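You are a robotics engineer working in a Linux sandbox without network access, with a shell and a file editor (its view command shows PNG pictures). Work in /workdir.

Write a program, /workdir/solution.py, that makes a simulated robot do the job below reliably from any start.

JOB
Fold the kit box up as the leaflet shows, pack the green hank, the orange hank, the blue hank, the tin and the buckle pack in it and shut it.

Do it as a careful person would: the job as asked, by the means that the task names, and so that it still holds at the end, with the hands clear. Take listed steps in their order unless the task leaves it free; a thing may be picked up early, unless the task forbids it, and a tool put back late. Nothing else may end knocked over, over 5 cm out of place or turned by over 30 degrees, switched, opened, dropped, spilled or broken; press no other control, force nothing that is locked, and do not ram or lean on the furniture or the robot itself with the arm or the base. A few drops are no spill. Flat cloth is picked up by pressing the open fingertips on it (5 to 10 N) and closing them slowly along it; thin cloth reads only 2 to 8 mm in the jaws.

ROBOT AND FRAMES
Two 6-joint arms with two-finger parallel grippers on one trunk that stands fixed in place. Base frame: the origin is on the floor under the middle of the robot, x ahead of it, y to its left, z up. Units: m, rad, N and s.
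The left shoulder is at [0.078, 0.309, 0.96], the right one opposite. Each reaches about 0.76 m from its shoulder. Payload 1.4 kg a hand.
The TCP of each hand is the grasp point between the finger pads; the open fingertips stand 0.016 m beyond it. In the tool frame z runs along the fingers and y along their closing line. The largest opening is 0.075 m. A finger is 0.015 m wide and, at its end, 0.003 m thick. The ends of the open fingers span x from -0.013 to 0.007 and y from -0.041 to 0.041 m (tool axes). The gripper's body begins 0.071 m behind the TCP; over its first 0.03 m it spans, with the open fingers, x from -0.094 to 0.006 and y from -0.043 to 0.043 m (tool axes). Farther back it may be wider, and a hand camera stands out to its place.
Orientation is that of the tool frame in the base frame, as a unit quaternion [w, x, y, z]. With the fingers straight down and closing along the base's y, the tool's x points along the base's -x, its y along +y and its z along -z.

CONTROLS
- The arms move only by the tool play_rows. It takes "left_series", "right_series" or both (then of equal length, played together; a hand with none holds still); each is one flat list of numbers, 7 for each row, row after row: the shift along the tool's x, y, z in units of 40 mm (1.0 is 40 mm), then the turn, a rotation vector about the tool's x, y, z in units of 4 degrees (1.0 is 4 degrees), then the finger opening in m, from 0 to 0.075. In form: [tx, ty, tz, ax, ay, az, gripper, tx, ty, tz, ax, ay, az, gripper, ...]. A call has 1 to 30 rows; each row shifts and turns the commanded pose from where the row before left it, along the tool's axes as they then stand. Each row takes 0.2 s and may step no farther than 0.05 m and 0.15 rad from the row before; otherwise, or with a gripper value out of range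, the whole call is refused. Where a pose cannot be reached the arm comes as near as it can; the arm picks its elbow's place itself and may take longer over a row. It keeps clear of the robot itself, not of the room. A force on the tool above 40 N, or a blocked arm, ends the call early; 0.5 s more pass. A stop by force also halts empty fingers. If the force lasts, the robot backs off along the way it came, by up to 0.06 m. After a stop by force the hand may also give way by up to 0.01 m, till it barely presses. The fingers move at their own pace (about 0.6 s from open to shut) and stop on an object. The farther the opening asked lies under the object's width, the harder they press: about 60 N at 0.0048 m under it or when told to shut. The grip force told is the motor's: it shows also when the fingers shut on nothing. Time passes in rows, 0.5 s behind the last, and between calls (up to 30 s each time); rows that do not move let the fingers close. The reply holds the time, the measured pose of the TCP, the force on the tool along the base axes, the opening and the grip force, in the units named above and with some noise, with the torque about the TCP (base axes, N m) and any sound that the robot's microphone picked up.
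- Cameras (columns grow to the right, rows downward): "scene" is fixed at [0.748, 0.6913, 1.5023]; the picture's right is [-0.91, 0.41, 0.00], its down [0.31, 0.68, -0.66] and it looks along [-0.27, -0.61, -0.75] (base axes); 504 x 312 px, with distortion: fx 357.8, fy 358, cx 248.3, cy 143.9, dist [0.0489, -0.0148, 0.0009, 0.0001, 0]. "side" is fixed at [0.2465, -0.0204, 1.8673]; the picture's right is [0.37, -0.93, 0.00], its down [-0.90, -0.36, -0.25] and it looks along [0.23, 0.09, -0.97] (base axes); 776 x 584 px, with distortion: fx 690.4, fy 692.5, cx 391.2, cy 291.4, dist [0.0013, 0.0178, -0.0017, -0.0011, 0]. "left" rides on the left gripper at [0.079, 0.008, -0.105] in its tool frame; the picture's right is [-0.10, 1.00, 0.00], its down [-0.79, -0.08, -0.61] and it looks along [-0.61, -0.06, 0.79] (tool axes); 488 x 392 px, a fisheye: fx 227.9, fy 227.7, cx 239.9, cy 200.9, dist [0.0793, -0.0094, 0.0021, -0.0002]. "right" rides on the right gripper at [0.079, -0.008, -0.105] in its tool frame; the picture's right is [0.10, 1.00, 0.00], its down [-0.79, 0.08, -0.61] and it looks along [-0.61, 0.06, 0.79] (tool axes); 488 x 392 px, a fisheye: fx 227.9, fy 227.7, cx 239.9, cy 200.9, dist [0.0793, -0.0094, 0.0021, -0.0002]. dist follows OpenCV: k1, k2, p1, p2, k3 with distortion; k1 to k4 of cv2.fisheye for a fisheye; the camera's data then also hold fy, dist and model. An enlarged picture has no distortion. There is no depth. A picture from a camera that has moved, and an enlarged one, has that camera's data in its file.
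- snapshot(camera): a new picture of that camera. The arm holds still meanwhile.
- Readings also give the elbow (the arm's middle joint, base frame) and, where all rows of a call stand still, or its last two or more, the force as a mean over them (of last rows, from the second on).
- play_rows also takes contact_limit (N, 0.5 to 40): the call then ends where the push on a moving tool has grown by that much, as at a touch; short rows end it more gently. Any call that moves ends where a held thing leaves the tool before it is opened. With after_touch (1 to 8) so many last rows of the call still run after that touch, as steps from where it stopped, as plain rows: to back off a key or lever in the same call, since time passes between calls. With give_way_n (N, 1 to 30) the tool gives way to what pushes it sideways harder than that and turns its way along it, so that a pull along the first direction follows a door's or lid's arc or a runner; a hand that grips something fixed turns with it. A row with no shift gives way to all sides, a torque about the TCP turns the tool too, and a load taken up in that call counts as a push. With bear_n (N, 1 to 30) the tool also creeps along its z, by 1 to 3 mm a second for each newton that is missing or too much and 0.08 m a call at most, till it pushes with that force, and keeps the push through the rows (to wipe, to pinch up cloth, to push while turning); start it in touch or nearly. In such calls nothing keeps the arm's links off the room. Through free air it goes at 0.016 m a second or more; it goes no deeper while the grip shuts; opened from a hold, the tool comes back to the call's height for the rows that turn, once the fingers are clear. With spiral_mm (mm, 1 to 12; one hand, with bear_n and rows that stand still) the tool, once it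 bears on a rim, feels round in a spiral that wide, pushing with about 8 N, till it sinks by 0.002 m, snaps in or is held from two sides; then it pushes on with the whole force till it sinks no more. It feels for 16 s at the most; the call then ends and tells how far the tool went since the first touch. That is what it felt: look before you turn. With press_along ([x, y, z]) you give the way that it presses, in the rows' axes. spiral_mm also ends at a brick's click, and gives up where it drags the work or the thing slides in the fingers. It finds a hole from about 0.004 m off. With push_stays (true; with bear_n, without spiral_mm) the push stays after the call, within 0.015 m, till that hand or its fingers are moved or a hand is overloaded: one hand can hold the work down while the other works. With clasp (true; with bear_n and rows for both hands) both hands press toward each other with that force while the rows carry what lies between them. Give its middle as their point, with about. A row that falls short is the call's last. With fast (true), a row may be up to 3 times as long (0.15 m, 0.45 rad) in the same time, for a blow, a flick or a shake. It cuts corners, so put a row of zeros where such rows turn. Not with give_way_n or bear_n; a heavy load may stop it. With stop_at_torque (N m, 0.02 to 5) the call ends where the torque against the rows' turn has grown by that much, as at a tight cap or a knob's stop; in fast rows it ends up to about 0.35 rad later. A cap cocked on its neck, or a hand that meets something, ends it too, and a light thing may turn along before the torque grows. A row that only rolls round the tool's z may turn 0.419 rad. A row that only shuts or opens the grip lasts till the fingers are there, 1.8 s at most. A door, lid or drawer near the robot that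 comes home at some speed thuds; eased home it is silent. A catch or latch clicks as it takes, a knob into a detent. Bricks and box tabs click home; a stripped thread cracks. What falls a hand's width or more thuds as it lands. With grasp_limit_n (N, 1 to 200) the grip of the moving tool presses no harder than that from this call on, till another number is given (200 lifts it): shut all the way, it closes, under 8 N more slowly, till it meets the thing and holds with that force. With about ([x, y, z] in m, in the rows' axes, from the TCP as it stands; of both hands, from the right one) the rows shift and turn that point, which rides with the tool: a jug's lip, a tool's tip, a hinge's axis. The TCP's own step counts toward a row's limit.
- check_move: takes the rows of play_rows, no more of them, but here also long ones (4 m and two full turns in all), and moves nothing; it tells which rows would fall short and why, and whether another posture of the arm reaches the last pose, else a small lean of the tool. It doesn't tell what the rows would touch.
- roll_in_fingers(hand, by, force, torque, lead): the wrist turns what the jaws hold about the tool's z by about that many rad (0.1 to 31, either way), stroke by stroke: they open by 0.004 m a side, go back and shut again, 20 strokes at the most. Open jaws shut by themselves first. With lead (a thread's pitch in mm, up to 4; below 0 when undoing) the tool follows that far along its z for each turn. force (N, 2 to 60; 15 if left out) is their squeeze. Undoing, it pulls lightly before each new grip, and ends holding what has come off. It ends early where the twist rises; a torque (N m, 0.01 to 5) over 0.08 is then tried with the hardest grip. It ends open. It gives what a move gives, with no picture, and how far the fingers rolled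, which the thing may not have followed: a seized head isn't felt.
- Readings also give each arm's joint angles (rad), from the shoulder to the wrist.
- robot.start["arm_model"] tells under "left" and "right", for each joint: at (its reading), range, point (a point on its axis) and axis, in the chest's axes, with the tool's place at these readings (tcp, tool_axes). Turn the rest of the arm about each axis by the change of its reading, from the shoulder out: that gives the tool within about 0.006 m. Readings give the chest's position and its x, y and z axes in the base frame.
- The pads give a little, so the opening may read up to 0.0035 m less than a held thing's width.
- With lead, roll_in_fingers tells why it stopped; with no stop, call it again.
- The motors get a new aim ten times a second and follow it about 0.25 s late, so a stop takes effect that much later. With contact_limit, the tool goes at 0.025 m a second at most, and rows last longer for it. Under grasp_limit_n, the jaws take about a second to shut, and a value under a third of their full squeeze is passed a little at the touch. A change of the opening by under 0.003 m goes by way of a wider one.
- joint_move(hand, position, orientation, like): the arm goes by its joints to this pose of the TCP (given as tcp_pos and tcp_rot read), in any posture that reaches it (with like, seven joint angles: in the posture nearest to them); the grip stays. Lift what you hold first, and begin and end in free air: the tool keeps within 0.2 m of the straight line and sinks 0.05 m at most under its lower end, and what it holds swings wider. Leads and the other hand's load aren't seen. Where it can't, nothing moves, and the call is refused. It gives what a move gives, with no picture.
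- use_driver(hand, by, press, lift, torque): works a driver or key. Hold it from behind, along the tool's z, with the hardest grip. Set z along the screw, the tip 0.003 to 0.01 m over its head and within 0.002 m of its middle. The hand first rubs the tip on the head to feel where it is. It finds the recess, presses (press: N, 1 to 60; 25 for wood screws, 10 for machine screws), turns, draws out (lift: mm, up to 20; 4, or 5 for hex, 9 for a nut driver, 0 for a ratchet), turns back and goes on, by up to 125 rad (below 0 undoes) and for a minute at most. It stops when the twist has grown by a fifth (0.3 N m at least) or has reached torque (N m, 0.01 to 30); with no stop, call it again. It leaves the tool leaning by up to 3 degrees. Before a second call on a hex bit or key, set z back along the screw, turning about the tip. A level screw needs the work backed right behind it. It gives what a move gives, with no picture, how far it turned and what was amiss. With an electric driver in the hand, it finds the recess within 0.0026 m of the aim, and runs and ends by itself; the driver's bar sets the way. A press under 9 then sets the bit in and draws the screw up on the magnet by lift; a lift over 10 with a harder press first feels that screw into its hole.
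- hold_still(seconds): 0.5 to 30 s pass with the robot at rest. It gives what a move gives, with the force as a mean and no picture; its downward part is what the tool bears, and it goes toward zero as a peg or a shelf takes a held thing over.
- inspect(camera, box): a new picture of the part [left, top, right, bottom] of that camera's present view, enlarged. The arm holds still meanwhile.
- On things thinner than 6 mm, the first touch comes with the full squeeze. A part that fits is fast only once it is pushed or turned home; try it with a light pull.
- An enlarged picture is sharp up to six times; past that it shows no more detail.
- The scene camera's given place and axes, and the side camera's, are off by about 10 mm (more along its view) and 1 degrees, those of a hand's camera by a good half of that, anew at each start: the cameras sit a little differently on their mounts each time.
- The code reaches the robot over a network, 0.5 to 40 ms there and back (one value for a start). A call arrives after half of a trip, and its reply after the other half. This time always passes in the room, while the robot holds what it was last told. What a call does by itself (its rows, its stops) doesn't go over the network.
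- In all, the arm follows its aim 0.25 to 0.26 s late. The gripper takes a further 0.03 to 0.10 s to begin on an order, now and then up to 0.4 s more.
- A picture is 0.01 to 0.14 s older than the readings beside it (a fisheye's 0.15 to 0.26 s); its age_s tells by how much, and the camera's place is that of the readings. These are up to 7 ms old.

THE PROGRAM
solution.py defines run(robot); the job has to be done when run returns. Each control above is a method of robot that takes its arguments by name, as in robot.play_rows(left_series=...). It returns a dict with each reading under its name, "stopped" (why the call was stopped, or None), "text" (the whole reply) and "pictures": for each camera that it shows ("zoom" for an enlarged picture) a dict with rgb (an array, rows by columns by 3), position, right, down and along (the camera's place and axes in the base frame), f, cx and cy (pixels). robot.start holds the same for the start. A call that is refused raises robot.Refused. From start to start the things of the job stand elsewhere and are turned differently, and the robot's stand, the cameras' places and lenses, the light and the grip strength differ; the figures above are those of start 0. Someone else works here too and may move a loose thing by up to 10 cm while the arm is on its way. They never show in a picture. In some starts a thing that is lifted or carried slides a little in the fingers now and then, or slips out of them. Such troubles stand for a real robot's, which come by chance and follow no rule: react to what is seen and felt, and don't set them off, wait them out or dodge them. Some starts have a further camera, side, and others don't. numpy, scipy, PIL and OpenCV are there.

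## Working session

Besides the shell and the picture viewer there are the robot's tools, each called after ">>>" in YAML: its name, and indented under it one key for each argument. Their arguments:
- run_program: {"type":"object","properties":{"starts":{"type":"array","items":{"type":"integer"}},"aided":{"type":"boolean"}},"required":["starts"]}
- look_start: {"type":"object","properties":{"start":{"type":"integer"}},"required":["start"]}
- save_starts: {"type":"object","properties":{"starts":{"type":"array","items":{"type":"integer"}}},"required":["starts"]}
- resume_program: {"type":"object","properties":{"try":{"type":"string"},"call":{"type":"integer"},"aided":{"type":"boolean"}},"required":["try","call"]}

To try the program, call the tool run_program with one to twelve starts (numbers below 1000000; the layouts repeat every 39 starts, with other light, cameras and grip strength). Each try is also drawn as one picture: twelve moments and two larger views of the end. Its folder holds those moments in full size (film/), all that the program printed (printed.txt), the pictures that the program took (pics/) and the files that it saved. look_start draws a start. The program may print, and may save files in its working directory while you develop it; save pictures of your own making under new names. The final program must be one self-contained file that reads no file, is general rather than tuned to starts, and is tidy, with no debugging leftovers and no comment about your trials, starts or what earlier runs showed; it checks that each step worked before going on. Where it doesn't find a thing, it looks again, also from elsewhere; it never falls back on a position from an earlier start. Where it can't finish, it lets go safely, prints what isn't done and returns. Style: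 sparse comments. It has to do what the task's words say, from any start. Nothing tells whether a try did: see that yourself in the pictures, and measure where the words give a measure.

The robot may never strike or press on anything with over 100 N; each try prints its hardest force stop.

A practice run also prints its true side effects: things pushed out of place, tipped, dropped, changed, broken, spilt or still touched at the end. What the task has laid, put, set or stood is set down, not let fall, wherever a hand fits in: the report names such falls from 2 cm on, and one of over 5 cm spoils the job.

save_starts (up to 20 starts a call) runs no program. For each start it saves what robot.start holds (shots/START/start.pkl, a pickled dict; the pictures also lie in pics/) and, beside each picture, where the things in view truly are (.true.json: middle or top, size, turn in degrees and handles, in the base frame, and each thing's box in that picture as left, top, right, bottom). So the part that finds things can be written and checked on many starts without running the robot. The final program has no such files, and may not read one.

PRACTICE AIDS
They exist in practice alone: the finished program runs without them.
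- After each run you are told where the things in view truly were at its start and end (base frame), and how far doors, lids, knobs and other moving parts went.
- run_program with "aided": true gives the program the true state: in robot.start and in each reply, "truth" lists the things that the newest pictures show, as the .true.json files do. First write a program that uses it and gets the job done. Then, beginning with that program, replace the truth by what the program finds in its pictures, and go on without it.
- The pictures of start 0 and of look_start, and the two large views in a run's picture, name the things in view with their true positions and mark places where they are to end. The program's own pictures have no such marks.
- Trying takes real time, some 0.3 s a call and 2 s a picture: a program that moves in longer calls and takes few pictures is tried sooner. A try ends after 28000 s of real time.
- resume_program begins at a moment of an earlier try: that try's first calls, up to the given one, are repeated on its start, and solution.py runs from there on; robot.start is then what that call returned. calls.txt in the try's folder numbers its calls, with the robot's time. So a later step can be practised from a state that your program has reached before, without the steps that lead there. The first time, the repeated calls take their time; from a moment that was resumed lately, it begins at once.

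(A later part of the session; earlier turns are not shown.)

```bash
cd /workdir; sed -n 1,420p src/f_fold.py
```

```text
# A way to do something: its cost, the hand, a function that gives its keys, and the stroke it belongs to.
Plan = namedtuple("Plan", "cost hand keys stroke", defaults=(None,))
# For each wall that lies flat at first: its height, and the middle and half length of its straight edge (mm).
WALLS = {"side": (53, 0, 55), "wing": (45, 227, 22), "flap": (45.4, 0, 55), "top": (58.5, 0, 22), "wall": (51.6, 0, 22)}
FRONT = ("front wall", "wall top", "inner wall")
LID = ("back wall", "lid", "flap", "left wing", "right wing")
SIDES, WINGS = ("left side", "right side"), ("left wing", "right wing")
EARS = [f"{side} {end} ear" for end in ("front", "back") for side in ("left", "right")]
HEEL = mm([-94, 0, -87])
PIN_FORCE, PIN_GRIP, HOLD_FORCE = 25, 15, 18
GRIP_FOLD, MOST_GAP = 132, 0.08


def fingertip(point, R, width=0.0, force=np.zeros(3), offset=np.zeros(3)):
    """The key that puts the middle of the fingertips, or the place that far beside it, at a point."""
    lever = R[:, 2] * TIP + offset
    return Key(point - lever, R, width, np.r_[force, np.cross(lever, force)])


def landing(key, force=2.0):
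    """The last keys of a soft descent onto something firm."""
    free = [raised(key, height) for height in (0.016, 0.01, 0.005, 0)]
    return free + [free[-1]._replace(push=np.r_[0, 0, -force * share, 0, 0, 0]) for share in (0.5, 1)]


def backed(key, distance):
    return Key(key.p - key.R[:, 2] * distance, key.R, key.width)


def upright(yaw, lean=0, toward=EX):
    """A hand that points down, turned by yaw, its wrist leaning toward a direction."""
    return turn(np.cross(EZ, toward), lean) @ turn(EZ, yaw) @ DOWN


def abreast(point, R, edges, out):
    """Shifts the shut fingers' tip along a level direction until the hand just touches one of these edges."""
    spheres = hand_spheres(0.0)
    d = (point + (spheres[:, :3] - EZ * TIP) @ R.T)[:, None] - np.array(edges)
    half = (spheres[:, 3:] - 0.002) ** 2 - d[..., 2] ** 2
    return point + out * np.where(half > 0, np.sqrt(abs(half)) - d @ out, -0.01).max()


STANCES = [(lean, upright(yaw, lean, turn(EZ, way) @ EX)) for yaw in range(0, 360, 30)
           for lean, way in [(0, 0), *itertools.product((15, 30), range(0, 360, 90))]]


def crease_frame(world, name, along):
    """A place on a flat panel's crease, the way out from it, and the height of the wall beyond."""
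    (R, t), panel = world.frame(), PANELS[name]
    height, middle, half = mm(WALLS[name.split()[-1]])
    origin = panel.pivot * [1, 1, 0] + abs(panel.axis) * (middle + along * half)
    return R @ origin + t, R @ np.cross(EZ, panel.axis), height


class Stroke:
    """One finger pins the card behind a crease; the other grips the wall's edge and lifts it as the hand tilts.

    Once the wall stands steeply between the fingers, the edge slides on the pad and the closing grip folds it over.
    """

    def __init__(self, world, name, along, flip, lean, tilt):
        self.world, self.name, self.along, self.flip, self.lean, self.tilt = world, name, along, flip, lean, tilt
        self.height, angles = crease_frame(world, name, along)[2], world.angles()
        start = angles[name] + (angles["inner wall"] if name == "wall top" else 0)
        self.first = np.interp(start, (6, 16), (-2.5, 2))
        self.reach = self.height * np.cos(rad(start)) + CARD / 2 * np.sin(rad(start))
        self.rise = self.height * np.sin(rad(start)) - CARD / 2
        self.pin = 0.003 if name == "inner wall" else np.clip(OPEN - self.reach - 0.007, 0.009, 0.04)
        self.open = min(OPEN, self.reach + self.pin + 0.012)
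        self.shut = max(0.004, self.pin * np.sin(rad(GRIP_FOLD)) / np.sin(rad(GRIP_FOLD - tilt)))

    def stuck_angle(self, tilt):
        shift = self.pin * (np.sin(rad(tilt)) - np.sin(rad(self.first))) - self.reach * np.sin(rad(self.first))
        return tilt + deg(np.arcsin(min(1, (self.rise + CARD / 2 + shift) / self.height)))

    def slides(self, tilt):
        return self.stuck_angle(tilt) - tilt > 45

    def span(self, tilt):
        stuck = self.pin * np.cos(rad(tilt)) + self.height * np.cos(rad(self.stuck_angle(tilt) - tilt))
        return self.shut if self.slides(tilt) and tilt > 0.6 * self.tilt else stuck

    def key(self, tilt, span, width=None, up=0.0, back=0.0, force=PIN_FORCE, heel=0.0):
        crease, out, _ = crease_frame(self.world, self.name, self.along)
        closing = out * np.cos(rad(tilt)) + EZ * np.sin(rad(tilt))
        tool = turn(closing, self.lean) @ axes(out * np.sin(rad(tilt)) - EZ * np.cos(rad(tilt)), closing * self.flip)
        point = crease - out * self.pin + EZ * (CARD + up) - tool[:, 2] * back
        key = fingertip(point, tool, span if width is None else width, -EZ * force, -closing * span / 2)
        share = heel * (self.rise < 0.005)
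        return key._replace(push=key.push + np.r_[0, 0, 0, np.cross(closing * span * share, -EZ * force)])

    def keys(self):
        return [self.key(self.first, self.open, up=self.rise + 0.025, force=0), self.key(self.first, self.open),
                *(self.key(t, self.span(t)) for t in (self.tilt / 2, self.tilt)),
                self.key(self.tilt * 0.6, self.open, back=0.05, force=0)]


class Folder(Rig):
    def __init__(self, robot):
        super().__init__(robot)
        self.chosen, self.shunned = [], []

    def look(self, hand, view=None):
        """Brings the box's model up to date with a new picture."""
        view = view or self.view(hand)
        matched = self.world.fit(view)
        self.seen(view, matched)
        if matched < 0.5 and self.world.overlap(view)[0] > (0.1 if matched > 0.3 else 0.03):
            raise Lost("the box is not as expected")
        return view

    def check(self, hand):
        """A last look before a plan is carried out."""
        before = self.world.x[BOX:].copy()
        view = self.look(hand)
        if (abs(self.world.x[BOX:] - before) > [0.025, 0.025, 0.12] + [rad(17)] * len(CREASES)).any():
            raise Moved("the box is not as it seemed")
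        return view

    def measure(self, hand, name, low, high):
        """Looks for a crease's angle anywhere in this range, if need be again from higher up."""
        for again in (False, True):
            if again:
                self.move(hand, [raised(Key(*self.world.tool(hand, self.aim[hand])), 0.035)], rest=2)
            view = self.view(hand)
            self.world.fit(view)
            angle, lead = self.world.gauge(view, name, np.arange(low, high, 3))
            log("gauge", name, angle, round(lead))
            if lead > 10:
                if abs(angle - self.angle(name)) > 5:
                    self.world.expect(name, angle, 3)
                break
        self.look(hand, view)

    def angle(self, name):
        return self.world.angles()[name]

    def bent(self):
        """The angle between the front wall and the inner wall."""
        return self.angle("wall top") + self.angle("inner wall")

    def seen(self, view, matched):
        pass

    def trace(self, *_):
        pass

    def wait(self, seconds):
        self.note(self.robot.hold_still(seconds=seconds))

    @contextmanager
    def touching(self, hand):
        """Work on the card, which may shift it; after a stop the hand eases its grip and draws back."""
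        entry = self.aim[hand]
        try:
            yield
        except Stopped as why:
            log("stopped", why)
            self.trace("stop", None)
            self.shunned += self.chosen
            self.withdraw(hand, [entry, *self.lifted(hand, entry)[:2]][-1])
            self.free_hands()
            self.world.loosen(0.015, 5)
        self.world.loosen(0.004, 1.2)

    def free_hands(self):
        for hand in sorted(HANDS, key=lambda h: (h not in self.astray, self.push[h].any())):
            with suppress(Trouble):
                if hand in self.astray or self.push[hand].any():
                    self.withdraw(hand)

    def withdraw(self, hand, *on):
        q, width = self.q[hand], min(OPEN, self.opening(hand) + 0.02)
        chain = [q, *self.lifted(hand, q)[:2][-1:], *on]
        way = [q] * 4 + self.pace(hand, chain, 0.6) + chain[-1:] * 2
        self.play({hand: [(q, width, np.zeros(6)) for q in way]})
        if hand in self.astray:
            self.realign(hand)

    def at(self, x, y, z):
        """A point given in mm in the box's frame."""
        R, t = self.world.frame()
        return R @ mm([x, y, z]) + t

    def borne(self, point):
        return point[0] > self.world.table[0, 0] + 0.012

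    def blocks(self, *without):
        return self.obstacles() + slabs({n: p for n, p in self.world.places().items() if n not in without})

    def ranked(self, plans, blocks, beside=None):
        """The plans that keep clear of joint limits and obstacles, best first, each with its joint angles."""
        waiting = []
        for plan in sorted(plans, key=lambda plan: plan.cost):
            while waiting and waiting[0][0].cost <= plan.cost:
                yield waiting.pop(0)
            Q, margin = self.rate(plan.hand, plan.keys(), blocks, beside)
            if margin > 0:
                travel = abs(Q[0, 0] - self.aim[plan.hand]).max()
                failures = sum(hand == plan.hand and abs(q - Q[0, 0]).max() < 0.2 for hand, q in self.shunned)
                waiting.append((plan._replace(cost=plan.cost + 2 * (1 - margin) + 0.2 * travel + failures), Q))
                waiting.sort(key=lambda entry: entry[0].cost)
        yield from waiting

    def adopt(self, plan):
        """Asks the robot whether it would follow a plan, and notes its start, so that another is preferred if it fails."""
        self.chosen.append((plan.hand, self.solve(plan.hand, plan.keys()[0])))
        if not self.allows(plan.hand, plan.keys()):
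            del self.chosen[:-1]
            raise Barred("the robot is in its own way")
        return plan

    def choose(self, plans, blocks, what, beside=None):
        for plan, _ in self.ranked(plans, blocks, beside):
            return self.adopt(plan)
        raise OutOfReach(f"no way to reach {what}")

    def lift_edge(self, name):
        plans = []
        for along, flip, lean, tilt in itertools.product((0, -1, 1), (1, -1), (0, -20, 20), (48, 41, 34, 27, 20)):
            stroke = Stroke(self.world, name, along, flip, lean, tilt)
            wanted = 34 if name != "inner wall" and (stroke.rise < 0.005 or stroke.pin > 0.032) else 48
            cost = abs(tilt - wanted) / 12 + 0.2 * abs(along) + abs(lean) / 50
            crease, out, _ = crease_frame(self.world, name, along)
            if self.borne(crease - out * stroke.pin):
                plans += [Plan(cost, hand, stroke.keys, stroke) for hand in HANDS]
        _, hand, _, stroke = self.choose(plans, self.blocks(name), f"the {name}")
        self.go({hand: stroke.keys()[0], other(hand): self.parked(other(hand))})
        self.check(hand)
        self.vet(hand, stroke.keys())
        first, slides = stroke.first, stroke.slides(stroke.tilt)
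        angle = 0.54 * (120 if slides else stroke.stuck_angle(stroke.tilt)) - 4
        back = stroke.tilt if slides else next(t for t in np.arange(first, 50) if stroke.stuck_angle(t) > angle)
        tilts = [*np.linspace(first, stroke.tilt, 5), *[stroke.tilt] * 9, *np.linspace(stroke.tilt, back, 5)[1:]]
        grip, wide = partial(stroke.key, first, stroke.span(first), 0.02, force=24), stroke.open
        with self.touching(hand):
            self.move(hand, [*landing(stroke.key(first, wide, force=0)), stroke.key(first, wide, force=24, heel=0.35),
                             grip(heel=0.35)], rest=4, grasp_limit_n=14)
            self.trace("gripped", hand, stroke)
            if self.opening(hand) > stroke.span(first) + 0.002:
                self.move(hand, [grip(heel=0.15)], rest=3)
                self.trace("eased", hand)
            keys = [stroke.key(t, stroke.span(t), stroke.shut, force=PIN_FORCE - 4 * (i > 13)) for i, t in enumerate(tilts)]
            keys += [stroke.key(back, wide, force=force) for force in (20, 18, 10, 0)]
            self.play({hand: self.steps(hand, keys)}, grasp_limit_n=PIN_GRIP, fast=True)
            self.move(hand, [stroke.key(back, wide, back=0.035, force=0), stroke.key(15, OPEN, up=0.07, force=0)],
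                      0.2, 0.7, rest=2)
        if name == "wall top":
            self.world.expect(name, 0.3 * angle, 3)
            self.world.expect("inner wall", 0.7 * angle, 10)
        else:
            self.world.expect(name, angle, 12)
        self.look(hand)
        self.trace("after", hand)

    def holds(self, spots):
        """Plans to press the card down at one of these spots (mm)."""
        def keys(spot, R):
            return [fingertip(self.at(*spot, 3), R, force=-EZ * HOLD_FORCE)]

        return [Plan(0.15 * i + lean / 60, hand, partial(keys, spot, R))
                for i, spot in enumerate(spots) if self.borne(self.at(*spot, 0))
                for lean, R in STANCES for hand in HANDS]

    def partners(self, plans):
        """The feasible plans with their spheres; the fingers above their tips have to be clear too."""
        blocks, found = self.blocks(), []
        for plan, Q in self.ranked(plans, blocks):
            centres, radii = self.arms[plan.hand].spheres(Q, 0.0)
            if gaps(blocks, centres[:1, -8:-4], radii[-8:-4])[0] > 0.006:
                found.append((plan, (centres, radii)))
        return found

    def partner(self, hand, Q, partners):
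        """The cheapest partner that keeps clear of this hand's postures, with its cost."""
        spheres, best = self.arms[hand].spheres(Q, 0.05), (np.inf, None)
        for plan, theirs in partners:
            if plan.hand != hand and plan.cost < best[0]:
                gap = sphere_gap(spheres, theirs)
                cost = plan.cost + max(0, 2 - gap / 0.015)
                if gap > 0.008 and cost < best[0]:
                    best = cost, plan
        return best

    def pair(self, plans, blocks, spots, what):
        """The best plan for which the other hand can hold the card down, and that hold."""
        holds, best = self.partners(self.holds(spots)), (np.inf, None, None)
        for plan, Q in itertools.islice(self.ranked(plans, blocks), 40):
            if plan.cost > best[0]:
                break
            cost, hold = self.partner(plan.hand, Q, holds)
            if plan.cost + cost < best[0]:
                best = plan.cost + cost, plan, hold
        if best[1] is None:
            raise OutOfReach(f"no way to reach {what} with both hands")
        return self.adopt(best[1]), self.adopt(best[2])

    def assisted(self, plans, blocks, spots, what):
        """Takes a hand to the start of the best plan, with the other one pressing the card down."""
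        for holder in (h for h in HANDS if self.push[h].any()):
            tip = self.tip(holder)
            if min(norm(self.at(*spot, 3) - tip) for spot in spots) < 0.025:
                beside = np.array([[self.aim[holder]], [self.sent(holder)]])
                for plan, _ in self.ranked([p for p in plans if p.hand != holder and p.cost < 1], blocks, beside):
                    self.go({plan.hand: self.adopt(plan).keys()[0]})
                    self.check(plan.hand)
                    self.vet(plan.hand, plan.keys())
                    return plan
            self.let_go(holder)
        plan, hold = self.pair(plans, blocks, spots, what)
        self.go({hold.hand: raised(hold.keys()[0], 0.07), plan.hand: plan.keys()[0]})
        self.check(hold.hand)
        self.vet(plan.hand, plan.keys())
        pressed = hold.keys()[0]
        self.move(hold.hand, [*landing(pressed), pressed], 0.15)
        self.world.loosen(0.002, 0.5)
        self.check(plan.hand)
        return plan

    def overfold_keys(self, name, goal, along, R, straighten, extra=0):
        """The shut fingers push a half raised wall over, and follow it as it springs back."""
        crease, out, height = crease_frame(self.world, name, along)
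        start, righting = self.angle(name), straighten * np.cross(EZ, R[:, 2])

        def key(angle, gap=0.0, radial=0.0, tangential=0.0):
            a, tool = rad(angle), expm(righting * np.clip((angle - 70) / 60, 0, 1)) @ R
            up, on = out * np.cos(a) + EZ * np.sin(a), EZ * np.cos(a) - out * np.sin(a)
            lap = min(0.017, height * np.sin(rad(min(start, 90))) - 0.003)
            beside = height * up + tool[:, 2] * lap + out * (0.008 + gap)
            over = (height - lap + 0.002) * up - on * (0.004 + gap)
            share = np.clip((angle - 80) / 40, 0, 1)
            point = crease + EZ * CARD / 2 + beside * (1 - share) + over * share
            return fingertip(point, tool, 0.0, on * tangential - up * radial)

        first = key(start, 0.012)
        keys = [key(a, 0, np.interp(a, (15, 45, 90, 130, 160), (9, 5, 0, 0, 1)) + extra / 5,
                    np.interp(a, (15, 45, 120, 160), (2, 4, 5.5, 10)) + extra)
                for a in np.interp(range(8), (0, 3, 7), (start, max(start, 80), goal))]
        back = np.linspace(goal, max(0.56 * goal - 3, start) - 18, 4)
        last = key(back[3], 0.006)
        return [raised(first, 0.04), first, *keys, key(back[1]), key(back[2]), last, raised(last, 0.05)]

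    def wall_angle(self, hand, name):
        """A wall's angle, as told by the fingertips that press on it; 0 if they are off it."""
        crease, out, height = crease_frame(self.world, name, 0)
        tip = self.tip(hand) - crease - EZ * CARD / 2
        return deg(np.arctan2(tip[2], tip @ out)) * (np.hypot(tip[2], tip @ out) < height + 0.005)

    def overfold(self, name, goal, hold, firmly=False):
        """Gives the angle that was felt; firmly, the push grows until the goal is felt."""
        s, start, out = np.sign(PANELS[name].pivot[0]), self.angle(name), crease_frame(self.world, name, 0)[1]
        spots = [(-20 * s, 45), (-20 * s, -45), (-55 * s, 0), (0, 115)] if name in SIDES else \
            [(-20 * s, 160), (-55 * s, 200), (-20 * s, 250), (40, 160), (-40, 160)]
        plans = [Plan(lean / 25 + 0.2 * abs(along) + (1 - straighten) * 4, hand,
                      partial(self.overfold_keys, name, goal, along, R, straighten * (R[:, 2] @ out > -0.2)))
                 for hand in HANDS for lean, R in STANCES for along in (0, -1, 1) for straighten in (1, 0.5)]
        plan = self.assisted(plans, self.blocks(*riders(name)), spots, f"the {name}")
        hand, keys, felt = plan.hand, plan.keys(), 0
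        log("overfold", name, goal, hand, round(plan.cost, 2), plan.keys.args[2], plan.keys.args[3][:, 2], plan.keys.args[4])
        with self.touching(hand):
            self.move(hand, keys[1:-4], 0.08, rest=1 if firmly else hold)
            if firmly:
                for extra in np.arange(1.5, 14, 1.5):
                    self.trace("push %.0f" % self.wall_angle(hand, name), hand)
                    harder = plan.keys(extra)[-5]
                    if not 0 < self.wall_angle(hand, name) < goal - 2 or self.strains(hand, harder):
                        break
                    self.move(hand, [harder], rest=1)
                self.wait(hold / 5)
            felt = self.wall_angle(hand, name)
            self.trace("over %.0f" % felt, None)
            self.move(hand, keys[-4:], 0.1, rest=2)
        self.world.expect(name, max(0.58 * (felt or goal) - 3, start), 15 if not felt else 8 if felt > 1.2 * start else 3)
        for ear in riders(name)[1:] if firmly else ():
            self.world.expect(ear, -22, 15)
        self.look(hand)
        if not felt:
            self.measure(hand, name, 0, 115)
        self.trace("after", hand)
        return felt

    def strains(self, hand, key):
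        """Whether the push of this key would bend the wrist more than the robot allows."""
        q = self.aim[hand]
        return abs(q + self.bending(hand, q, key.push) - self.q[hand])[3:].max() > rad(17)

    def twist_keys(self, name, flip, outward, sideways):
        """One finger backs the side from within, next to the crease, while the other bends the ear in."""
        (R, t), angles, panel = self.world.frame(), self.world.angles(), PANELS[name]
        s, end = np.sign(panel.outline[0])
        tilt = R @ turn(EX, -end * outward) @ turn(EY, sideways) @ R.T

        def key(ear, gap):
            places = fold({panel.parent: min(angles[panel.parent], 83), name: ear}, R, t)
            (E, a), (F, b) = places[panel.parent], places[name]
            backing, bending = E @ mm([s * 143, end * 70, 3 + gap]) + a, F @ mm([s * 143, end * 121, -gap]) + b
            tool = axes(-tilt[:, 2], flip * (bending - backing))
            width = min(OPEN, abs(tool[:, 1] @ (bending - backing)))
            return fingertip((backing + bending) / 2, tool, width, offset=tool @ [-0.003, 0, -0.011])

        first, last = key(angles[name], 17 + abs(sideways) / 7), key(30, 15)
        return [backed(first, 0.045), first, *(key(ear, 8) for ear in (20, 45, 70)), last, backed(last, 0.04)]

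    def sweep_keys(self, name, flip, outward, sideways):
        """The inner finger sweeps an ear round; then the pair pinches it against the side."""
        (R, t), angles, panel = self.world.frame(), self.world.angles(), PANELS[name]
        s, end = np.sign(panel.outline[0])

        def key(ear, side, radius, width, share, force=0):
            E, shift = fold({panel.parent: side, name: ear}, R, t)[name]
            tool = R @ turn(EX, -end * outward * share) @ turn(EY, sideways) @ axes(-EZ, flip * s * EX)
            body = 8 * abs(np.sin(rad(ear))) + 7 * max(0, np.cos(rad(ear)))
            radius += 8 * max(0, np.cos(rad(ear))) * (flip * s * end > 0)
            point = E @ mm([s * 122, end * (78.3 + radius), -body]) + shift
            return fingertip(point, tool, width / 1000, E[:, 2] * force, -flip * tool[:, 1] * width / 2000)

        stand = np.clip(angles[panel.parent], 86, 95)
        sweep = [(50, stand + 4, 47, 62, 0.9, 2), (75, stand + 2, 47, 73, 0.7, 2.5), (100, 88, 46, 73, 0.45, 2),
```

```bash
cd /workdir; cat dev/batch.py dev/poses.py; cat src/a_geometry.py; ls /tmp/poses | wc -l; cat /tmp/h2.py; nproc
```

```text
import sys,json,glob
exec(open('/workdir/dev/h.py').read())
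np.set_printoptions(linewidth=250,precision=1,suppress=True)
def load(run):
    mod,out,tips=pickle.load(open(run,'rb')); arms={h:Arm(mod[h],np.array([0,0,.96])) for h in HANDS}; return World(arms),out,tips
def resid(w,o):
    c,H=w.camera(o); A=np.c_[c['right'],c['down'],c['along']]
    r=np.r_[o['p']-c['position'],logm(o['A']@A.T)]
    g=np.r_[np.cross(EZ,o['p']-o['box']),EZ]
    C=o['C']+np.diag(np.square([.001]*3+[.003]*3))+np.outer(g,g)*rad(.35)**2
    return r,H[:,:BOX],C
def solve(w,out,tips,sig,extra=None):
    n=0 if extra is None else len(extra(w,out[0])[1]); z=np.zeros(2*n)
    S=np.r_[sig,sig] if not n else np.r_[sig,sig,extra(w,out[0])[1],extra(w,out[0])[1]]
    w.x[:]=0
    for it in range(4):
        I=np.diag(1/S**2); b=-I@np.r_[w.x[:BOX],z]; R=[]
        for o in out:
            r,H,C=resid(w,o)
            if n:
                E=np.zeros((6,2*n)); k=HANDS.index(o['hand'])*n; E[:,k:k+n]=extra(w,o)[0]; r=r-E@z; H=np.c_[H,E]
            W=np.linalg.inv(C); m=r@W@r; R.append((r,m)); W=W/(1+m/20*(it>1)); I+=H.T@W@H; b+=H.T@W@r
        for h,t,v in tips[:12]:
            k=HANDS.index(h)*22+16; e=w.x[k:k+6]
            ex=lambda e:project(placed(v,v['mount']+e[:3],expm(e[3:])@v['axes']),APEXES).ravel()
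            H=np.zeros((4,len(S))); H[:,k:k+6]=np.array([(ex(e+d)-ex(e))/1e-5 for d in np.eye(6)*1e-5]).T
            I+=H.T@H/.5; b+=H.T@(t.ravel()-ex(e))/.5
        d=np.linalg.solve(I,b); w.x[:BOX]+=d[:BOX]; z+=d[BOX:]
    return w.x[:BOX].copy(),z,R
SIG=np.sqrt(World({}).P.diagonal())[:22]
WIDE=SIG.copy(); WIDE[:3]=.03; WIDE[3:6]=.06
if __name__=='__main__':
  for run in sorted(glob.glob('/tmp/poses/*.pkl')):
    w,out,tips=load(run); x,_,R=solve(w,out,tips,WIDE); st=int(run.split('start')[1][:-4])
    off=np.median([np.r_[(o['est'][:2]-o['box'][:2])*1e3,deg(wrap(o['est'][2]-rad(o['yaw'])))] for o in out],0)
    for k,h in enumerate(HANDS):
        e=x[k*22:][:22]; m=[r[1] for r,o in zip(R,out) if o['hand']==h]
        print('%4d %2d'%(st,st%39),h[0],'j',deg(e[:6]),'sag',e[6:10]/SIG[6:10],'foot',e[10:13]*1e3,deg(e[13:16]),'cam',e[16:19]*1e3,deg(e[19:]),'chi',np.percentile(m,[50,90,100]).round(),off if k else '')
# measured true camera poses from aided runs
import sys,json,glob
exec(open('/workdir/dev/h.py').read())
cv2.setNumThreads(1)
def poses(run):
    d,x,P,mod=pickle.load(open(sorted(glob.glob(run+'/st/*.pkl'))[0],'rb'))
    arms={h:Arm(mod[h],np.array([0,0,.96])) for h in HANDS}; w=World(arms); w.table=d['table']; out=[]; tips=[]
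    for f in sorted(glob.glob(run+'/my/*.pkl')):
        v,x,P,T,prior=pickle.load(open(f,'rb'))
        b=[t for t in T or [] if t['name']=='kit box']
        if not b or abs(b[0].get('tilt',0))>1: continue
        k=HANDS.index(v['hand'])*22
        if v['opening']>.0735 and len(tips)<30:
            t=find_fingertips(v)
            if t is not None: tips.append((v['hand'],t,{a:c for a,c in v.items() if a!='rgb'}))
        best=None
        for s,a in ((.006,1.5),(.025,4)):
            w.x=x.copy(); w.P=np.zeros_like(P); w.P[BOX+3:,BOX+3:]=np.diag(P.diagonal()[BOX+3:]*4+1e-6); i=np.arange(k+16,k+22); w.P[i,i]=np.square([s]*3+[rad(a)]*3)
            r=w.fitted(v,0)
            if best is None or r[0]>best[0]: best=r
            if r[0]>.8: break
        if best[0]<.75: continue
        w.x,w.P=best[1:]; c,H=w.camera(v); C=H@w.P@H.T
        E=expm(EZ*(rad(b[0]['yaw'])-x[BOX+2])); A=E@np.c_[c['right'],c['down'],c['along']]
        p=E@(c['position']-np.r_[x[BOX:BOX+2],TABLE])+np.r_[b[0]['centre'][:2],TABLE]; G=np.kron(np.eye(2),E)
        out.append(dict(n=int(f[-7:-4]),hand=v['hand'],q=v['q'],mount=v['mount'],axes=v['axes'],p=p,A=A,C=G@C@G.T,box=np.r_[b[0]['centre'][:2],TABLE],m=best[0],est=x[BOX:BOX+3],yaw=b[0]['yaw']))
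    pickle.dump((mod,out,tips),open('/tmp/poses/'+os.path.basename(run)+'.pkl','wb')); print(run,len(out),flush=True)
for r in sys.argv[1:]: poses(r)
"""Folds the kit box, packs it and shuts it."""
import itertools
import re
from collections import namedtuple
from contextlib import contextmanager, suppress
from functools import cache, partial

import cv2
import numpy as np
from scipy.spatial.distance import cdist
from scipy.spatial.transform import Rotation

rad, deg, norm = np.radians, np.degrees, np.linalg.norm
EX, EY, EZ = np.eye(3)
HANDS = ("left", "right")
JOINTS = [0, 1, 3, 4, 5, 6]
TABLE = 0.74
TIP = 0.016
OPEN = 0.075


class Trouble(Exception):
    """A step went wrong."""


class Stopped(Trouble):
    """The robot ended a move early."""


class Short(Stopped):
    """An arm fell short of its aim."""


class Lost(Trouble):
    """The pictures do not bear out the box's model."""


class Moved(Trouble):
    """Something is not where the plan had it."""


class Barred(Trouble):
    """The robot is in its own way."""


class OutOfReach(Trouble):
    """No plan is in reach while the box stands where it does."""


def mm(a):
    return np.array(a, float) / 1000


def unit(v):
    v = np.asarray(v, float)
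    return v / (norm(v, axis=-1, keepdims=True) + 1e-12)


def skew(v):
    return np.array([[0, -v[2], v[1]], [v[2], 0, -v[0]], [-v[1], v[0], 0]])


def expm(v):
    return cv2.Rodrigues(np.asarray(v, float))[0]


def logm(R):
    return Rotation.from_matrix(R).as_rotvec()


def turn(axis, degrees):
    return expm(unit(axis) * rad(degrees))


def turns(axis, angles):
    K, a = skew(axis), np.asarray(angles)[..., None, None]
    return np.eye(3) + np.sin(a) * K + (1 - np.cos(a)) * (K @ K)


def axes(z, y):
    z = unit(z)
    y = unit(y - z * np.dot(y, z))
    return np.c_[np.cross(y, z), y, z]


def wrap(a):
    return (a + np.pi) % (2 * np.pi) - np.pi


def hand_spheres(width):
    """Centre and radius of the spheres that cover a hand, in its tool frame."""
    rows = [(x, y, -90, 27) for x in (-70, -18) for y in (-29, 29)]
    rows += [(-45, 0, -125, 36), (81, 0, -108, 26), (50, 0, -115, 14), (20, 0, -120, 12)]
    for x, y, z, r in ((-38, 12, -56, 17), (-10, 11, -45, 15), (-8, 5, -20, 12), (-4, 2, -3, 9), (-3, 1.5, 10, 6)):
        rows += [(x, side * (width * 500 + y), z, r) for side in (-1, 1)]
    return mm(rows)


class Arm:
    """Kinematics of one arm as its motors read."""

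    def __init__(self, model, chest):
        self.q0 = np.array(model["at"])[JOINTS]
        self.limits = np.array(model["range"])[JOINTS]
        self.points = np.array(model["point"])[JOINTS] + chest
        self.axes = unit(np.array(model["axis"])[JOINTS])
        self.p = np.array(model["tcp"]) + chest
        u, _, v = np.linalg.svd(np.array(model["tool_axes"]).T)
        self.R = u @ v
        P, A = self.points, self.axes
        self.out = unit(np.cross(A[1], EZ))
        self.wrist = P[5] + A[5] * (A[5] @ (P[4] - P[5]))
        fore = unit(P[3] - P[2])
        bow = P[2] + 0.06 * turn(A[1], -76) @ fore
        nose = unit(P[4] - self.wrist)
        self.body = [(1, P[1] + (P[2] - P[1]) * s, 0.042) for s in (0.3, 0.55, 0.8)]
        self.body += [(2, P[2], 0.055), (2, bow, 0.055)]
        self.body += [(2, bow + (P[3] - bow) * s, 0.038) for s in (0.25, 0.45, 0.65)]
        self.body += [(2, P[3] - fore * 0.028 + np.cross(fore, A[1]) * 0.045, 0.04), (2, P[3], 0.047)]
        self.body += [(3, self.wrist + nose * 0.068, 0.035), (3, (P[3] + self.wrist) / 2 + nose * 0.05, 0.034),
                      (4, self.wrist, 0.038)]

    def fk(self, q, full=False):
        R, t, P, A = np.eye(3), np.zeros(3), [], []
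        for point, axis, angle in zip(self.points, self.axes, q - self.q0):
            P.append(R @ point + t)
            A.append(R @ axis)
            E = expm(axis * angle)
            t, R = t + R @ (point - E @ point), R @ E
        pose = R @ self.p + t, R @ self.R
        return (*pose, np.array(P), np.array(A)) if full else pose

    def jacobian(self, q):
        p, R, P, A = self.fk(q, True)
        return p, R, np.vstack([np.cross(A, p - P).T, A.T])

    def ik(self, p, R):
        """Joint angles for many poses, and how far each stays inside the joints' ranges (rad)."""
        p, R = np.reshape(p, (-1, 3)), np.reshape(R, (-1, 3, 3))
        P, A = self.points, self.axes
        wrist = p + R @ (self.R.T @ (self.wrist - self.p)) - P[0]
        swing = wrap(np.arctan2(wrist[:, 1], wrist[:, 0]) - np.arctan2(self.out[1], self.out[0]))
        back = turns(EZ, -swing)
        M = back @ R @ self.R.T

        def flat(v):
            return v @ self.out + 1j * v[..., 2]

        z = M @ A[5]
        side = A[1] @ np.cross(A[4], A[5])
        d5 = (np.arcsin(np.clip(z @ A[1], -1, 1)) - np.arcsin(A[1] @ A[5])) * np.sign(side)
        E5 = turns(A[4], d5)
        pitch = -np.angle(flat(z) / flat(E5 @ A[5]))
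        rest = (turns(A[1], pitch) @ E5).transpose(0, 2, 1) @ M @ A[4]
        d6 = np.arctan2(np.cross(A[4], rest) @ A[5], rest @ A[4])
        goal = flat(np.einsum("nij,nj->ni", back, wrist) + P[0] - P[1]) - flat(self.wrist - P[3]) * np.exp(-1j * pitch)
        upper, fore = flat(P[2] - P[1]), flat(P[3] - P[2])
        cos = (abs(goal) ** 2 - abs(upper) ** 2 - abs(fore) ** 2) / (2 * abs(upper) * abs(fore))
        d3 = np.arccos(cos.clip(-1, 1)) + np.angle(fore / upper)
        d2 = -np.angle(goal / (upper + fore * np.exp(-1j * d3)))
        middle = self.limits.mean(1)
        q = middle + wrap(self.q0 + np.c_[swing * A[0][2], d2, d3, pitch - d2 - d3, d5, d6] - middle)
        room = np.minimum(q - self.limits[:, 0], self.limits[:, 1] - q).min(1)
        return q, np.minimum(room, np.where(cos < 1, np.arccos(cos.clip(-1, 1)), 1 - cos) - 0.3)

    def refine(self, p, R, q):
        for _ in range(20):
            a, B, J = self.jacobian(q)
            miss = np.r_[p - a, 0.2 * logm(R @ B.T)]
            if norm(miss) < 5e-5:
                break
            J[3:] *= 0.2
            q = q + J.T @ np.linalg.solve(J @ J.T + 1e-4 * np.eye(6), miss)
        return q

    def spheres(self, Q, width=OPEN, laden=False):
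        """Centres (pose, sphere, 3) and radii of the spheres that cover the arm and its hand."""
        Q = np.reshape(Q, (-1, 6)) - self.q0
        R, t, links = np.eye(3), np.zeros(3), []
        for point, axis, angles in zip(self.points, self.axes, Q.T):
            E = turns(axis, angles)
            t, R = t + (R @ (point - E @ point)[..., None])[..., 0], R @ E
            links.append((R, t))
        hand = np.vstack([hand_spheres(width), mm([(x, 0, 4, 14) for x in (-33, 0, 33)])[:3 * laden]])
        parts = self.body + [(5, self.p + self.R @ s[:3], s[3]) for s in hand]
        return np.stack([links[k][0] @ c + links[k][1] for k, c, _ in parts], 1), np.array([r for *_, r in parts])


def project(camera, points):
    view = np.array([camera["right"], camera["down"], camera["along"]])
    x, y, z = np.moveaxis((np.asarray(points, float) - camera["position"]) @ view.T, -1, 0)
    k = camera.get("dist")
    if camera.get("model") == "fisheye":
        r = np.hypot(x, y) + 1e-12
        a = np.arctan2(r, z)
        scale = a * np.polyval([k[3], k[2], k[1], k[0], 1], a * a) / r
        u, v = x * scale, y * scale
    else:
        u, v = x / np.maximum(z, 1e-3), y / np.maximum(z, 1e-3)
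        if k is not None:
            r2 = np.minimum(u * u + v * v, 2)
            g = np.polyval([k[4], k[1], k[0], 1], r2)
            u, v = (u * g + 2 * k[2] * u * v + k[3] * (r2 + 2 * u * u),
                    v * g + k[2] * (r2 + 2 * v * v) + 2 * k[3] * u * v)
    return np.stack([camera["f"] * u + camera["cx"], camera.get("fy", camera["f"]) * v + camera["cy"]], -1)
20
import sys,json,glob
exec(open('/workdir/dev/h.py').read())
def survey_cams(run,k=6):
    d=glob.glob(f'/workdir/runs/{run}')[0]
    ex={}
    for f in sorted(glob.glob('/workdir/runs/108_start1045/my/*.pkl'))[:40]:
        v=pickle.load(open(f,'rb'))[0]; ex[v['hand']]=v
    cams=[]
    for f in [f for f in sorted(glob.glob(d+'/pics/*.json')) if not os.path.basename(f).startswith('000') and f.endswith(('left.json','right.json'))][:k]:
        c=json.load(open(f)); c={k:np.array(v) if isinstance(v,list) else v for k,v in c.items()}; c['rgb']=cv2.imread(f[:-4]+'png')[...,::-1].copy()
        h='left' if f.endswith('left.json') else 'right'
        cams.append({**ex[h],**c,'arm':(np.zeros((0,3)),np.zeros(0)),'opening':OPEN})
    return cams
if __name__=='__main__':
    cams=survey_cams('108_start1045')
    v,x,P,*_=pickle.load(open('/workdir/runs/108_start1045/my/001.pkl','rb'))
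    B=expm(EZ*x[BOX+2]); b=np.r_[x[BOX:BOX+2],TABLE]
    places={n:(B@R,B@t+b) for n,(R,t) in fold({n:0 for n in PANELS}).items()}
    print(find_table(cams,places))
    ch=Chart(cams,WORKTOP,0.003,0)
    im=np.dstack([ch.mean(lambda i:i[...,k]) for k in range(3)])
    def step(image,axis=0):
        image = cv2.GaussianBlur(image, (0, 0), 1)
        return abs(np.roll(image, 2, axis) - np.roll(image, -2, axis)).max(2) / (image.max(2) + 0.05)
    st=ch.mean(step); seen=(sum(ch.seen)>.1)&~ch.covered(places,.02)
    o=np.vstack([(im*220).clip(0,255),np.dstack([(st*1500).clip(0,255)*seen]*2+[np.where(seen,(st*1500).clip(0,255),120)])]).astype(np.uint8)
    save('/tmp/o.png',cv2.resize(o,None,fx=2,fy=2))
2
```

```bash
cd /workdir; time python3 dev/batch.py; ls /tmp/poses; ls runs | tail -40
```

```text
 166 10 l j [-0.6  2.5 -1.4  5.5 -0.9 -2.4] sag [-0.4  0.   1.3  1.1] foot [18.1 -1.2 -2.3] [ 0.3 -0.9  0. ] cam [-5.  -0.2  1.3] [-0.5 -0.3  0.1] chi [  3.   8. 280.] 
 166 10 r j [-0.9  0.7  0.3  1.  -2.2  2.5] sag [0.3 0.1 1.2 1.1] foot [ 5.2 -3.8 -1.1] [-0.2 -1.4 -0. ] cam [-1.5  1.6  4.9] [-0.6 -0.3  0.5] chi [2. 4. 7.] [-13.8  11.3   1.3]
 167 11 l j [0.2 1.5 0.2 2.5 1.1 0.6] sag [ 0.2 -0.1  1.   1.2] foot [12.9 -0.  -1. ] [ 0.2 -1.5 -0. ] cam [ 6.7  4.4 -7.6] [-0.3  0.3  0.8] chi [ 2.  4. 59.] 
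 167 11 r j [ 0.3  0.7  0.1  0.4  1.4 -0.4] sag [ 0.4 -0.   1.2  0.8] foot [ 2.5  0.9 -0.6] [ 0.  -1.2  0. ] cam [-0.6 -0.9 -2. ] [-0.5 -0.3  0.1] chi [2. 4. 6.] [-8.9  3.4  0.8]
 168 12 l j [-0.2  0.7  0.4  0.4 -0.8  0.6] sag [ 0.5 -0.4  0.6  1.1] foot [ 2.7  2.2 -0.3] [ 0.1 -1.3  0. ] cam [ 7.9 -5.  -3. ] [-0.1 -0.2  0.3] chi [2. 4. 9.] 
 168 12 r j [-0.8  1.   0.3 -0.  -2.7 -3.5] sag [ 0.3 -0.4  1.4  1.2] foot [ 0.9 -0.1 -0.7] [-0.2 -1.4 -0. ] cam [12.1  1.3 -7. ] [ 0.1 -0.4  0. ] chi [2. 5. 8.] [-0.2 -1.4  0.2]
 170 14 l j [ 0.5  0.8 -0.1  1.3  1.5  2.7] sag [0.3 0.5 1.  1.5] foot [ 5.2  0.  -0.9] [-0.2 -1.1 -0. ] cam [ 2.3  3.  -8.5] [ 0.4 -0.3  0.8] chi [2. 3. 6.] 
 170 14 r j [-0.2  0.4  0.8  0.1 -0.8 -1.5] sag [ 0.6 -0.6  1.4  1. ] foot [ 3.2  0.3 -0. ] [ 0.  -1.1  0. ] cam [2.9 1.1 2.2] [-0.2  0.1  0.1] chi [ 2.  7. 15.] [-3.7  1.2  0.2]
 199  4 l j [ 0.4 -1.1  0.4 -3.8  0.1  2. ] sag [1.  0.7 0.8 1.3] foot [-14.    2.   -1.6] [ 0.3 -0.5 -0. ] cam [ 5.8  1.3 -5.6] [0.3 0.5 0.3] chi [ 2.  6. 10.] 
 199  4 r j [-0.4 -0.   0.7 -1.  -1.5 -0.9] sag [0.8 0.2 0.8 0.9] foot [-0.6 -0.4 -0.4] [-0.1 -1.3 -0. ] cam [ 7.5 -0.1 -2.3] [-0.9  0.1 -0.2] chi [ 2.  4. 58.] [10.1 -8.3 -1.3]
 200  5 l j [-0.4  0.7  0.2  1.3 -0.9 -4. ] sag [ 0.3 -0.   0.9  1.2] foot [ 5.7 -0.3 -1.1] [ 0.2 -1.2  0. ] cam [ 3.6 -0.4 -2.9] [ 0.2  0.  -0.8] chi [2. 5. 7.] 
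 200  5 r j [ 0.3 -0.7 -0.  -2.5  0.2 -3.9] sag [1.  0.1 0.8 1.3] foot [-10.    1.1  -0.8] [ 0.  -0.7  0. ] cam [-10.3  -3.7   9. ] [-0.1 -0.5 -0.3] chi [ 2.  6. 19.] [4.1 6.5 1.3]
 204  9 l j [ 0.1  0.   0.4 -0.5  0.1 -0.7] sag [ 0.3  0.1 -0.3  0.5] foot [-0.2 -0.5  0. ] [ 0.1 -0.3 -0. ] cam [-1.   4.5 -2.6] [-1.  -0.6 -0.2] chi [1. 2. 2.] 
 204  9 r j [ 0.   1.1 -0.6  1.   0.1  1.1] sag [ 0.  -0.2  1.3  1.1] foot [ 1.7 -2.  -1.3] [ 0.2 -0.8  0. ] cam [ 4.7 -3.   1.2] [ 0.1 -0.4 -0.4] chi [ 2.  4. 37.] [ 1.7  0.8 -0.6]
 232 37 l j [-0.7  0.2  0.  -0.3 -1.9  1.7] sag [0.5 0.4 1.  1.7] foot [-0.3  0.2 -1.4] [ 0. -1.  0.] cam [-2.  -0.6  2.6] [0.5 0.  0.6] chi [1. 4. 7.] 
 232 37 r j [-0.7  0.5  0.6 -1.2 -2.6 -1. ] sag [ 0.5 -0.4  1.1  1. ] foot [-2.9 -2.5 -0.3] [-0.3 -1.5 -0. ] cam [-2.8 -0.4 -5.3] [-0.1  0.4  0.3] chi [2. 4. 8.] [3.2 1.8 0.2]
 243  9 l j [-0.1  0.6 -0.2 -0.4 -0.2 -1.3] sag [0.3 0.4 0.8 1. ] foot [-0.6 -1.6 -1.1] [-0.  -0.8 -0. ] cam [ 4.8  7.7 -6.3] [-0.4 -0.  -0.3] chi [2. 3. 4.] 
 243  9 r j [-0.   0.7 -0.3  0.9 -0.   1. ] sag [ 0.3 -0.5  1.3  1.3] foot [ 2.  -1.3  0.1] [ 0.  -0.5 -0. ] cam [ 6.6  1.8 -2.6] [ 0.6  0.1 -0.2] chi [1. 4. 6.] [-0.5  0.  -0.4]
 249 15 l j [-1.1 -0.5  0.3 -3.5 -2.6  3.6] sag [0.9 0.3 0.6 1.4] foot [-12.    3.   -1.5] [ 0.1 -1.1  0. ] cam [-4.9 -1.2 -3.6] [ 0.6  0.3 -0.5] chi [2. 6. 9.] 
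 249 15 r j [ 0.2  0.2 -0.1 -1.8  0.2 -1.8] sag [ 0.4 -0.1  1.   1.1] foot [-7.3 -0.8  0.2] [ 0.  -0.7  0. ] cam [-1.8  3.7 -1.4] [-0.2  0.3  0.4] chi [ 2.  5. 18.] [11.7 -5.9 -0.8]
 250 16 l j [-0.2  0.8 -0.1  1.7 -0.2  3.1] sag [0.3 0.4 1.  1.1] foot [ 7.9  1.3 -0.5] [ 0.2 -1.   0. ] cam [ 3.2  4.8 -4.4] [-0.3  0.1  1. ] chi [2. 4. 7.] 
 250 16 r j [-0.6 -0.5  0.8 -2.3 -2.2 -2.1] sag [ 0.8 -0.3  1.   1.1] foot [-7.6 -1.4 -0.3] [-0.2 -0.8 -0. ] cam [-4.3 -1.5 10.9] [ 0.5 -1.1 -0.6] chi [ 2.  4. 11.] [3.4 6.5 1.3]
 252 18 l j [-0.4  1.   0.1 -1.6 -0.7  1.6] sag [0.5 0.1 1.  1.1] foot [-5.5 -0.5 -1.4] [-0.  -1.6  0. ] cam [-2.5  0.3 -2.1] [-0.5 -0.4 -0. ] chi [1. 4. 6.] 
 252 18 r j [ 0.5  1.1 -0.2  1.8  1.6  1.7] sag [ 0.2 -0.1  1.4  1.1] foot [ 6.7 -0.1 -1.1] [-0.1 -1.2  0. ] cam [ 4.5 -0.4 -2.9] [-0.  -0.6 -0.2] chi [2. 3. 5.] [-1.1 -8.4 -1.5]
 253 19 l j [-0.5 -0.8  0.4 -1.6 -1.4  0.8] sag [0.7 0.2 0.7 1. ] foot [-5.9  0.9 -0.4] [-0.  -0.2  0. ] cam [ 5.5  4.8 -3.2] [-0.3 -0.2 -0.3] chi [2. 4. 6.] 
 253 19 r j [-0.1  1.2 -0.9  6.8 -0.1  2.5] sag [0.  0.2 1.5 0.4] foot [22.3 -3.3 -2.3] [ 0.5 -0.1 -0. ] cam [-3.3  5.6 11. ] [ 0.   0.2 -0.5] chi [   4.   12. 1048.] [-11.7 -15.8  -3.2]
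 254 20 l j [-0.2  0.6 -0.1  0.5 -0.4 -0. ] sag [0.3 0.3 0.9 1.4] foot [ 2.5  1.  -0.7] [ 0.2 -1.   0. ] cam [-7.2 -0.7  3.5] [-0.  -0.3 -0.3] chi [2. 5. 6.] 
 254 20 r j [-0.2  0.5  0.4 -0.2 -0.7  0.6] sag [ 0.6 -0.1  0.7  1. ] foot [ 1.3 -1.2 -1.1] [ 0.1 -1.4 -0. ] cam [ 2.2  2.2 -0.2] [-0.2 -0.4  0.1] chi [2. 4. 8.] [-0.8  0.6  0.2]
 255 21 l j [-0.3  1.1 -0.7  2.1 -0.7  0.6] sag [-0.   0.2  0.9  1. ] foot [ 6.7 -0.1 -2.1] [-0.  -0.7  0. ] cam [ 1.1 -0.4  0.2] [-0.3 -0.3 -0. ] chi [2. 4. 8.] 
 255 21 r j [ 0.1  0.9 -0.5  0.3  0.9 -3.5] sag [ 0.4 -0.   1.   1.3] foot [ 1.1  3.7 -0.6] [ 0. -1.  0.] cam [-0.2 -2.7 -9.5] [-0.2 -0.4  0.4] chi [ 2.  4. 39.] [-2.9 -0.8  0.3]
 256 22 l j [ 0.9 -1.8  0.5 -4.4  1.7 -1.2] sag [1.2 0.4 1.  1.3] foot [-16.7   1.5  -0.6] [-0.1 -0.2 -0. ] cam [  6.7  -0.8 -11.6] [-0.1 -0.7 -0.9] chi [ 2.  8. 19.] 
 256 22 r j [ 0.2  1.1 -0.4  2.   1.4 -0.3] sag [ 0.3 -0.2  1.   1.1] foot [ 6.1  2.  -1.7] [ 0.1 -1.2  0. ] cam [ 0.5  2.3 -0.3] [-0.2 -0.2 -0.1] chi [3. 4. 8.] [  6.  -16.1  -2.3]
1045 31 l j [ 0.   1.4 -0.4  1.6  0.9  2.2] sag [0.1 0.4 0.9 1.7] foot [ 7.8 -1.5 -1.4] [ 0.  -1.1  0. ] cam [ 0.5  1.3 -3. ] [ 0.5  0.1 -0.1] chi [2. 4. 6.] 
1045 31 r j [0.9 0.1 0.  0.8 3.4 2.9] sag [ 0.6 -0.7  1.4  0.6] foot [ 1.5  0.8 -1.1] [ 0.2 -0.6  0. ] cam [-5.9 -3.1  7.8] [ 0.  -0.5 -0.5] chi [1. 4. 7.] [-3.7  2.4  0.3]
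1050 36 l j [-1.  -0.1  0.3  0.3 -3.1 -2. ] sag [0.6 0.2 0.8 0.9] foot [ 3.8  0.5 -0.7] [ 0.2 -0.6  0. ] cam [ 4.   3.5 -4.3] [ 0.4 -0.1 -0.2] chi [2. 4. 9.] 
1050 36 r j [  0.8  -2.6   4.3 -10.4  -0.9   0.7] sag [-2.9  2.9  6.5 -0.3] foot [-12.7  -6.2  -2.3] [-2.  -1.3  0. ] cam [ 7.4  6.3 -1.4] [-0.4  0.2 -0.5] chi [ 86. 352. 636.] [11.9 16.8  2.7]
1084 31 l j [-0.   1.4 -0.3  1.5  1.2  1.8] sag [0.1 0.4 0.7 1.1] foot [ 5.  -1.8 -1.2] [-0.1 -1.1  0. ] cam [-6.7  0.2  3.9] [-0.1  0.  -0.1] chi [2. 4. 6.] 
1084 31 r j [1.1 0.2 0.1 0.9 3.5 2.8] sag [ 0.7 -0.9  1.7  0.5] foot [ 2.8  1.  -1.9] [ 0.2 -0.7  0. ] cam [1.9 1.1 3.3] [ 0.1 -0.6  0.1] chi [1. 3. 8.] [-3.3 -0.4 -0.2]
1089 36 l j [-0.9  0.   0.3  0.3 -3.2 -2. ] sag [0.5 0.2 0.9 1. ] foot [ 4.2  0.6 -0.5] [ 0.3 -0.7  0. ] cam [-7.7  4.5  1.6] [-0.4 -0.2  0.2] chi [2. 3. 7.] 
1089 36 r j [ 0.6 -3.1  1.7 -8.4  1.4 -0.2] sag [1.6 1.  0.9 1.3] foot [-27.9  -1.2  -1.5] [ 0.5 -0.2  0. ] cam [-3.4 -3.8 -0.7] [ 0.1 -0.5  0.4] chi [  4. 110. 801.] [11.6 17.9  2.9]
104_start166.pkl
104_start167.pkl
104_start168.pkl
104_start170.pkl
104_start199.pkl
104_start200.pkl
104_start204.pkl
104_start232.pkl
105_start243.pkl
105_start249.pkl
105_start250.pkl
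105_start252.pkl
105_start253.pkl
105_start254.pkl
105_start255.pkl
105_start256.pkl
108_start1045.pkl
108_start1050.pkl
108_start1084.pkl
108_start1089.pkl
103_start161
103_start163
103_start165
103_start180
103_start189
103_start193
104_start166
104_start167
104_start168
104_start170
104_start199
104_start200
104_start204
104_start232
105_start243
105_start249
105_start250
105_start252
105_start253
105_start254
105_start255
105_start256
106_start1037
106_start1041
106_start1042
106_start1043
107_start1044
107_start1045
107_start1046
107_start1048
107_start1049
107_start1050
107_start1051
107_start1052
108_start1045
108_start1050
108_start1084
108_start1089
109_start1050
109_start253
real	0m4.144s
user	0m4.147s
sys	0m0.079s
```

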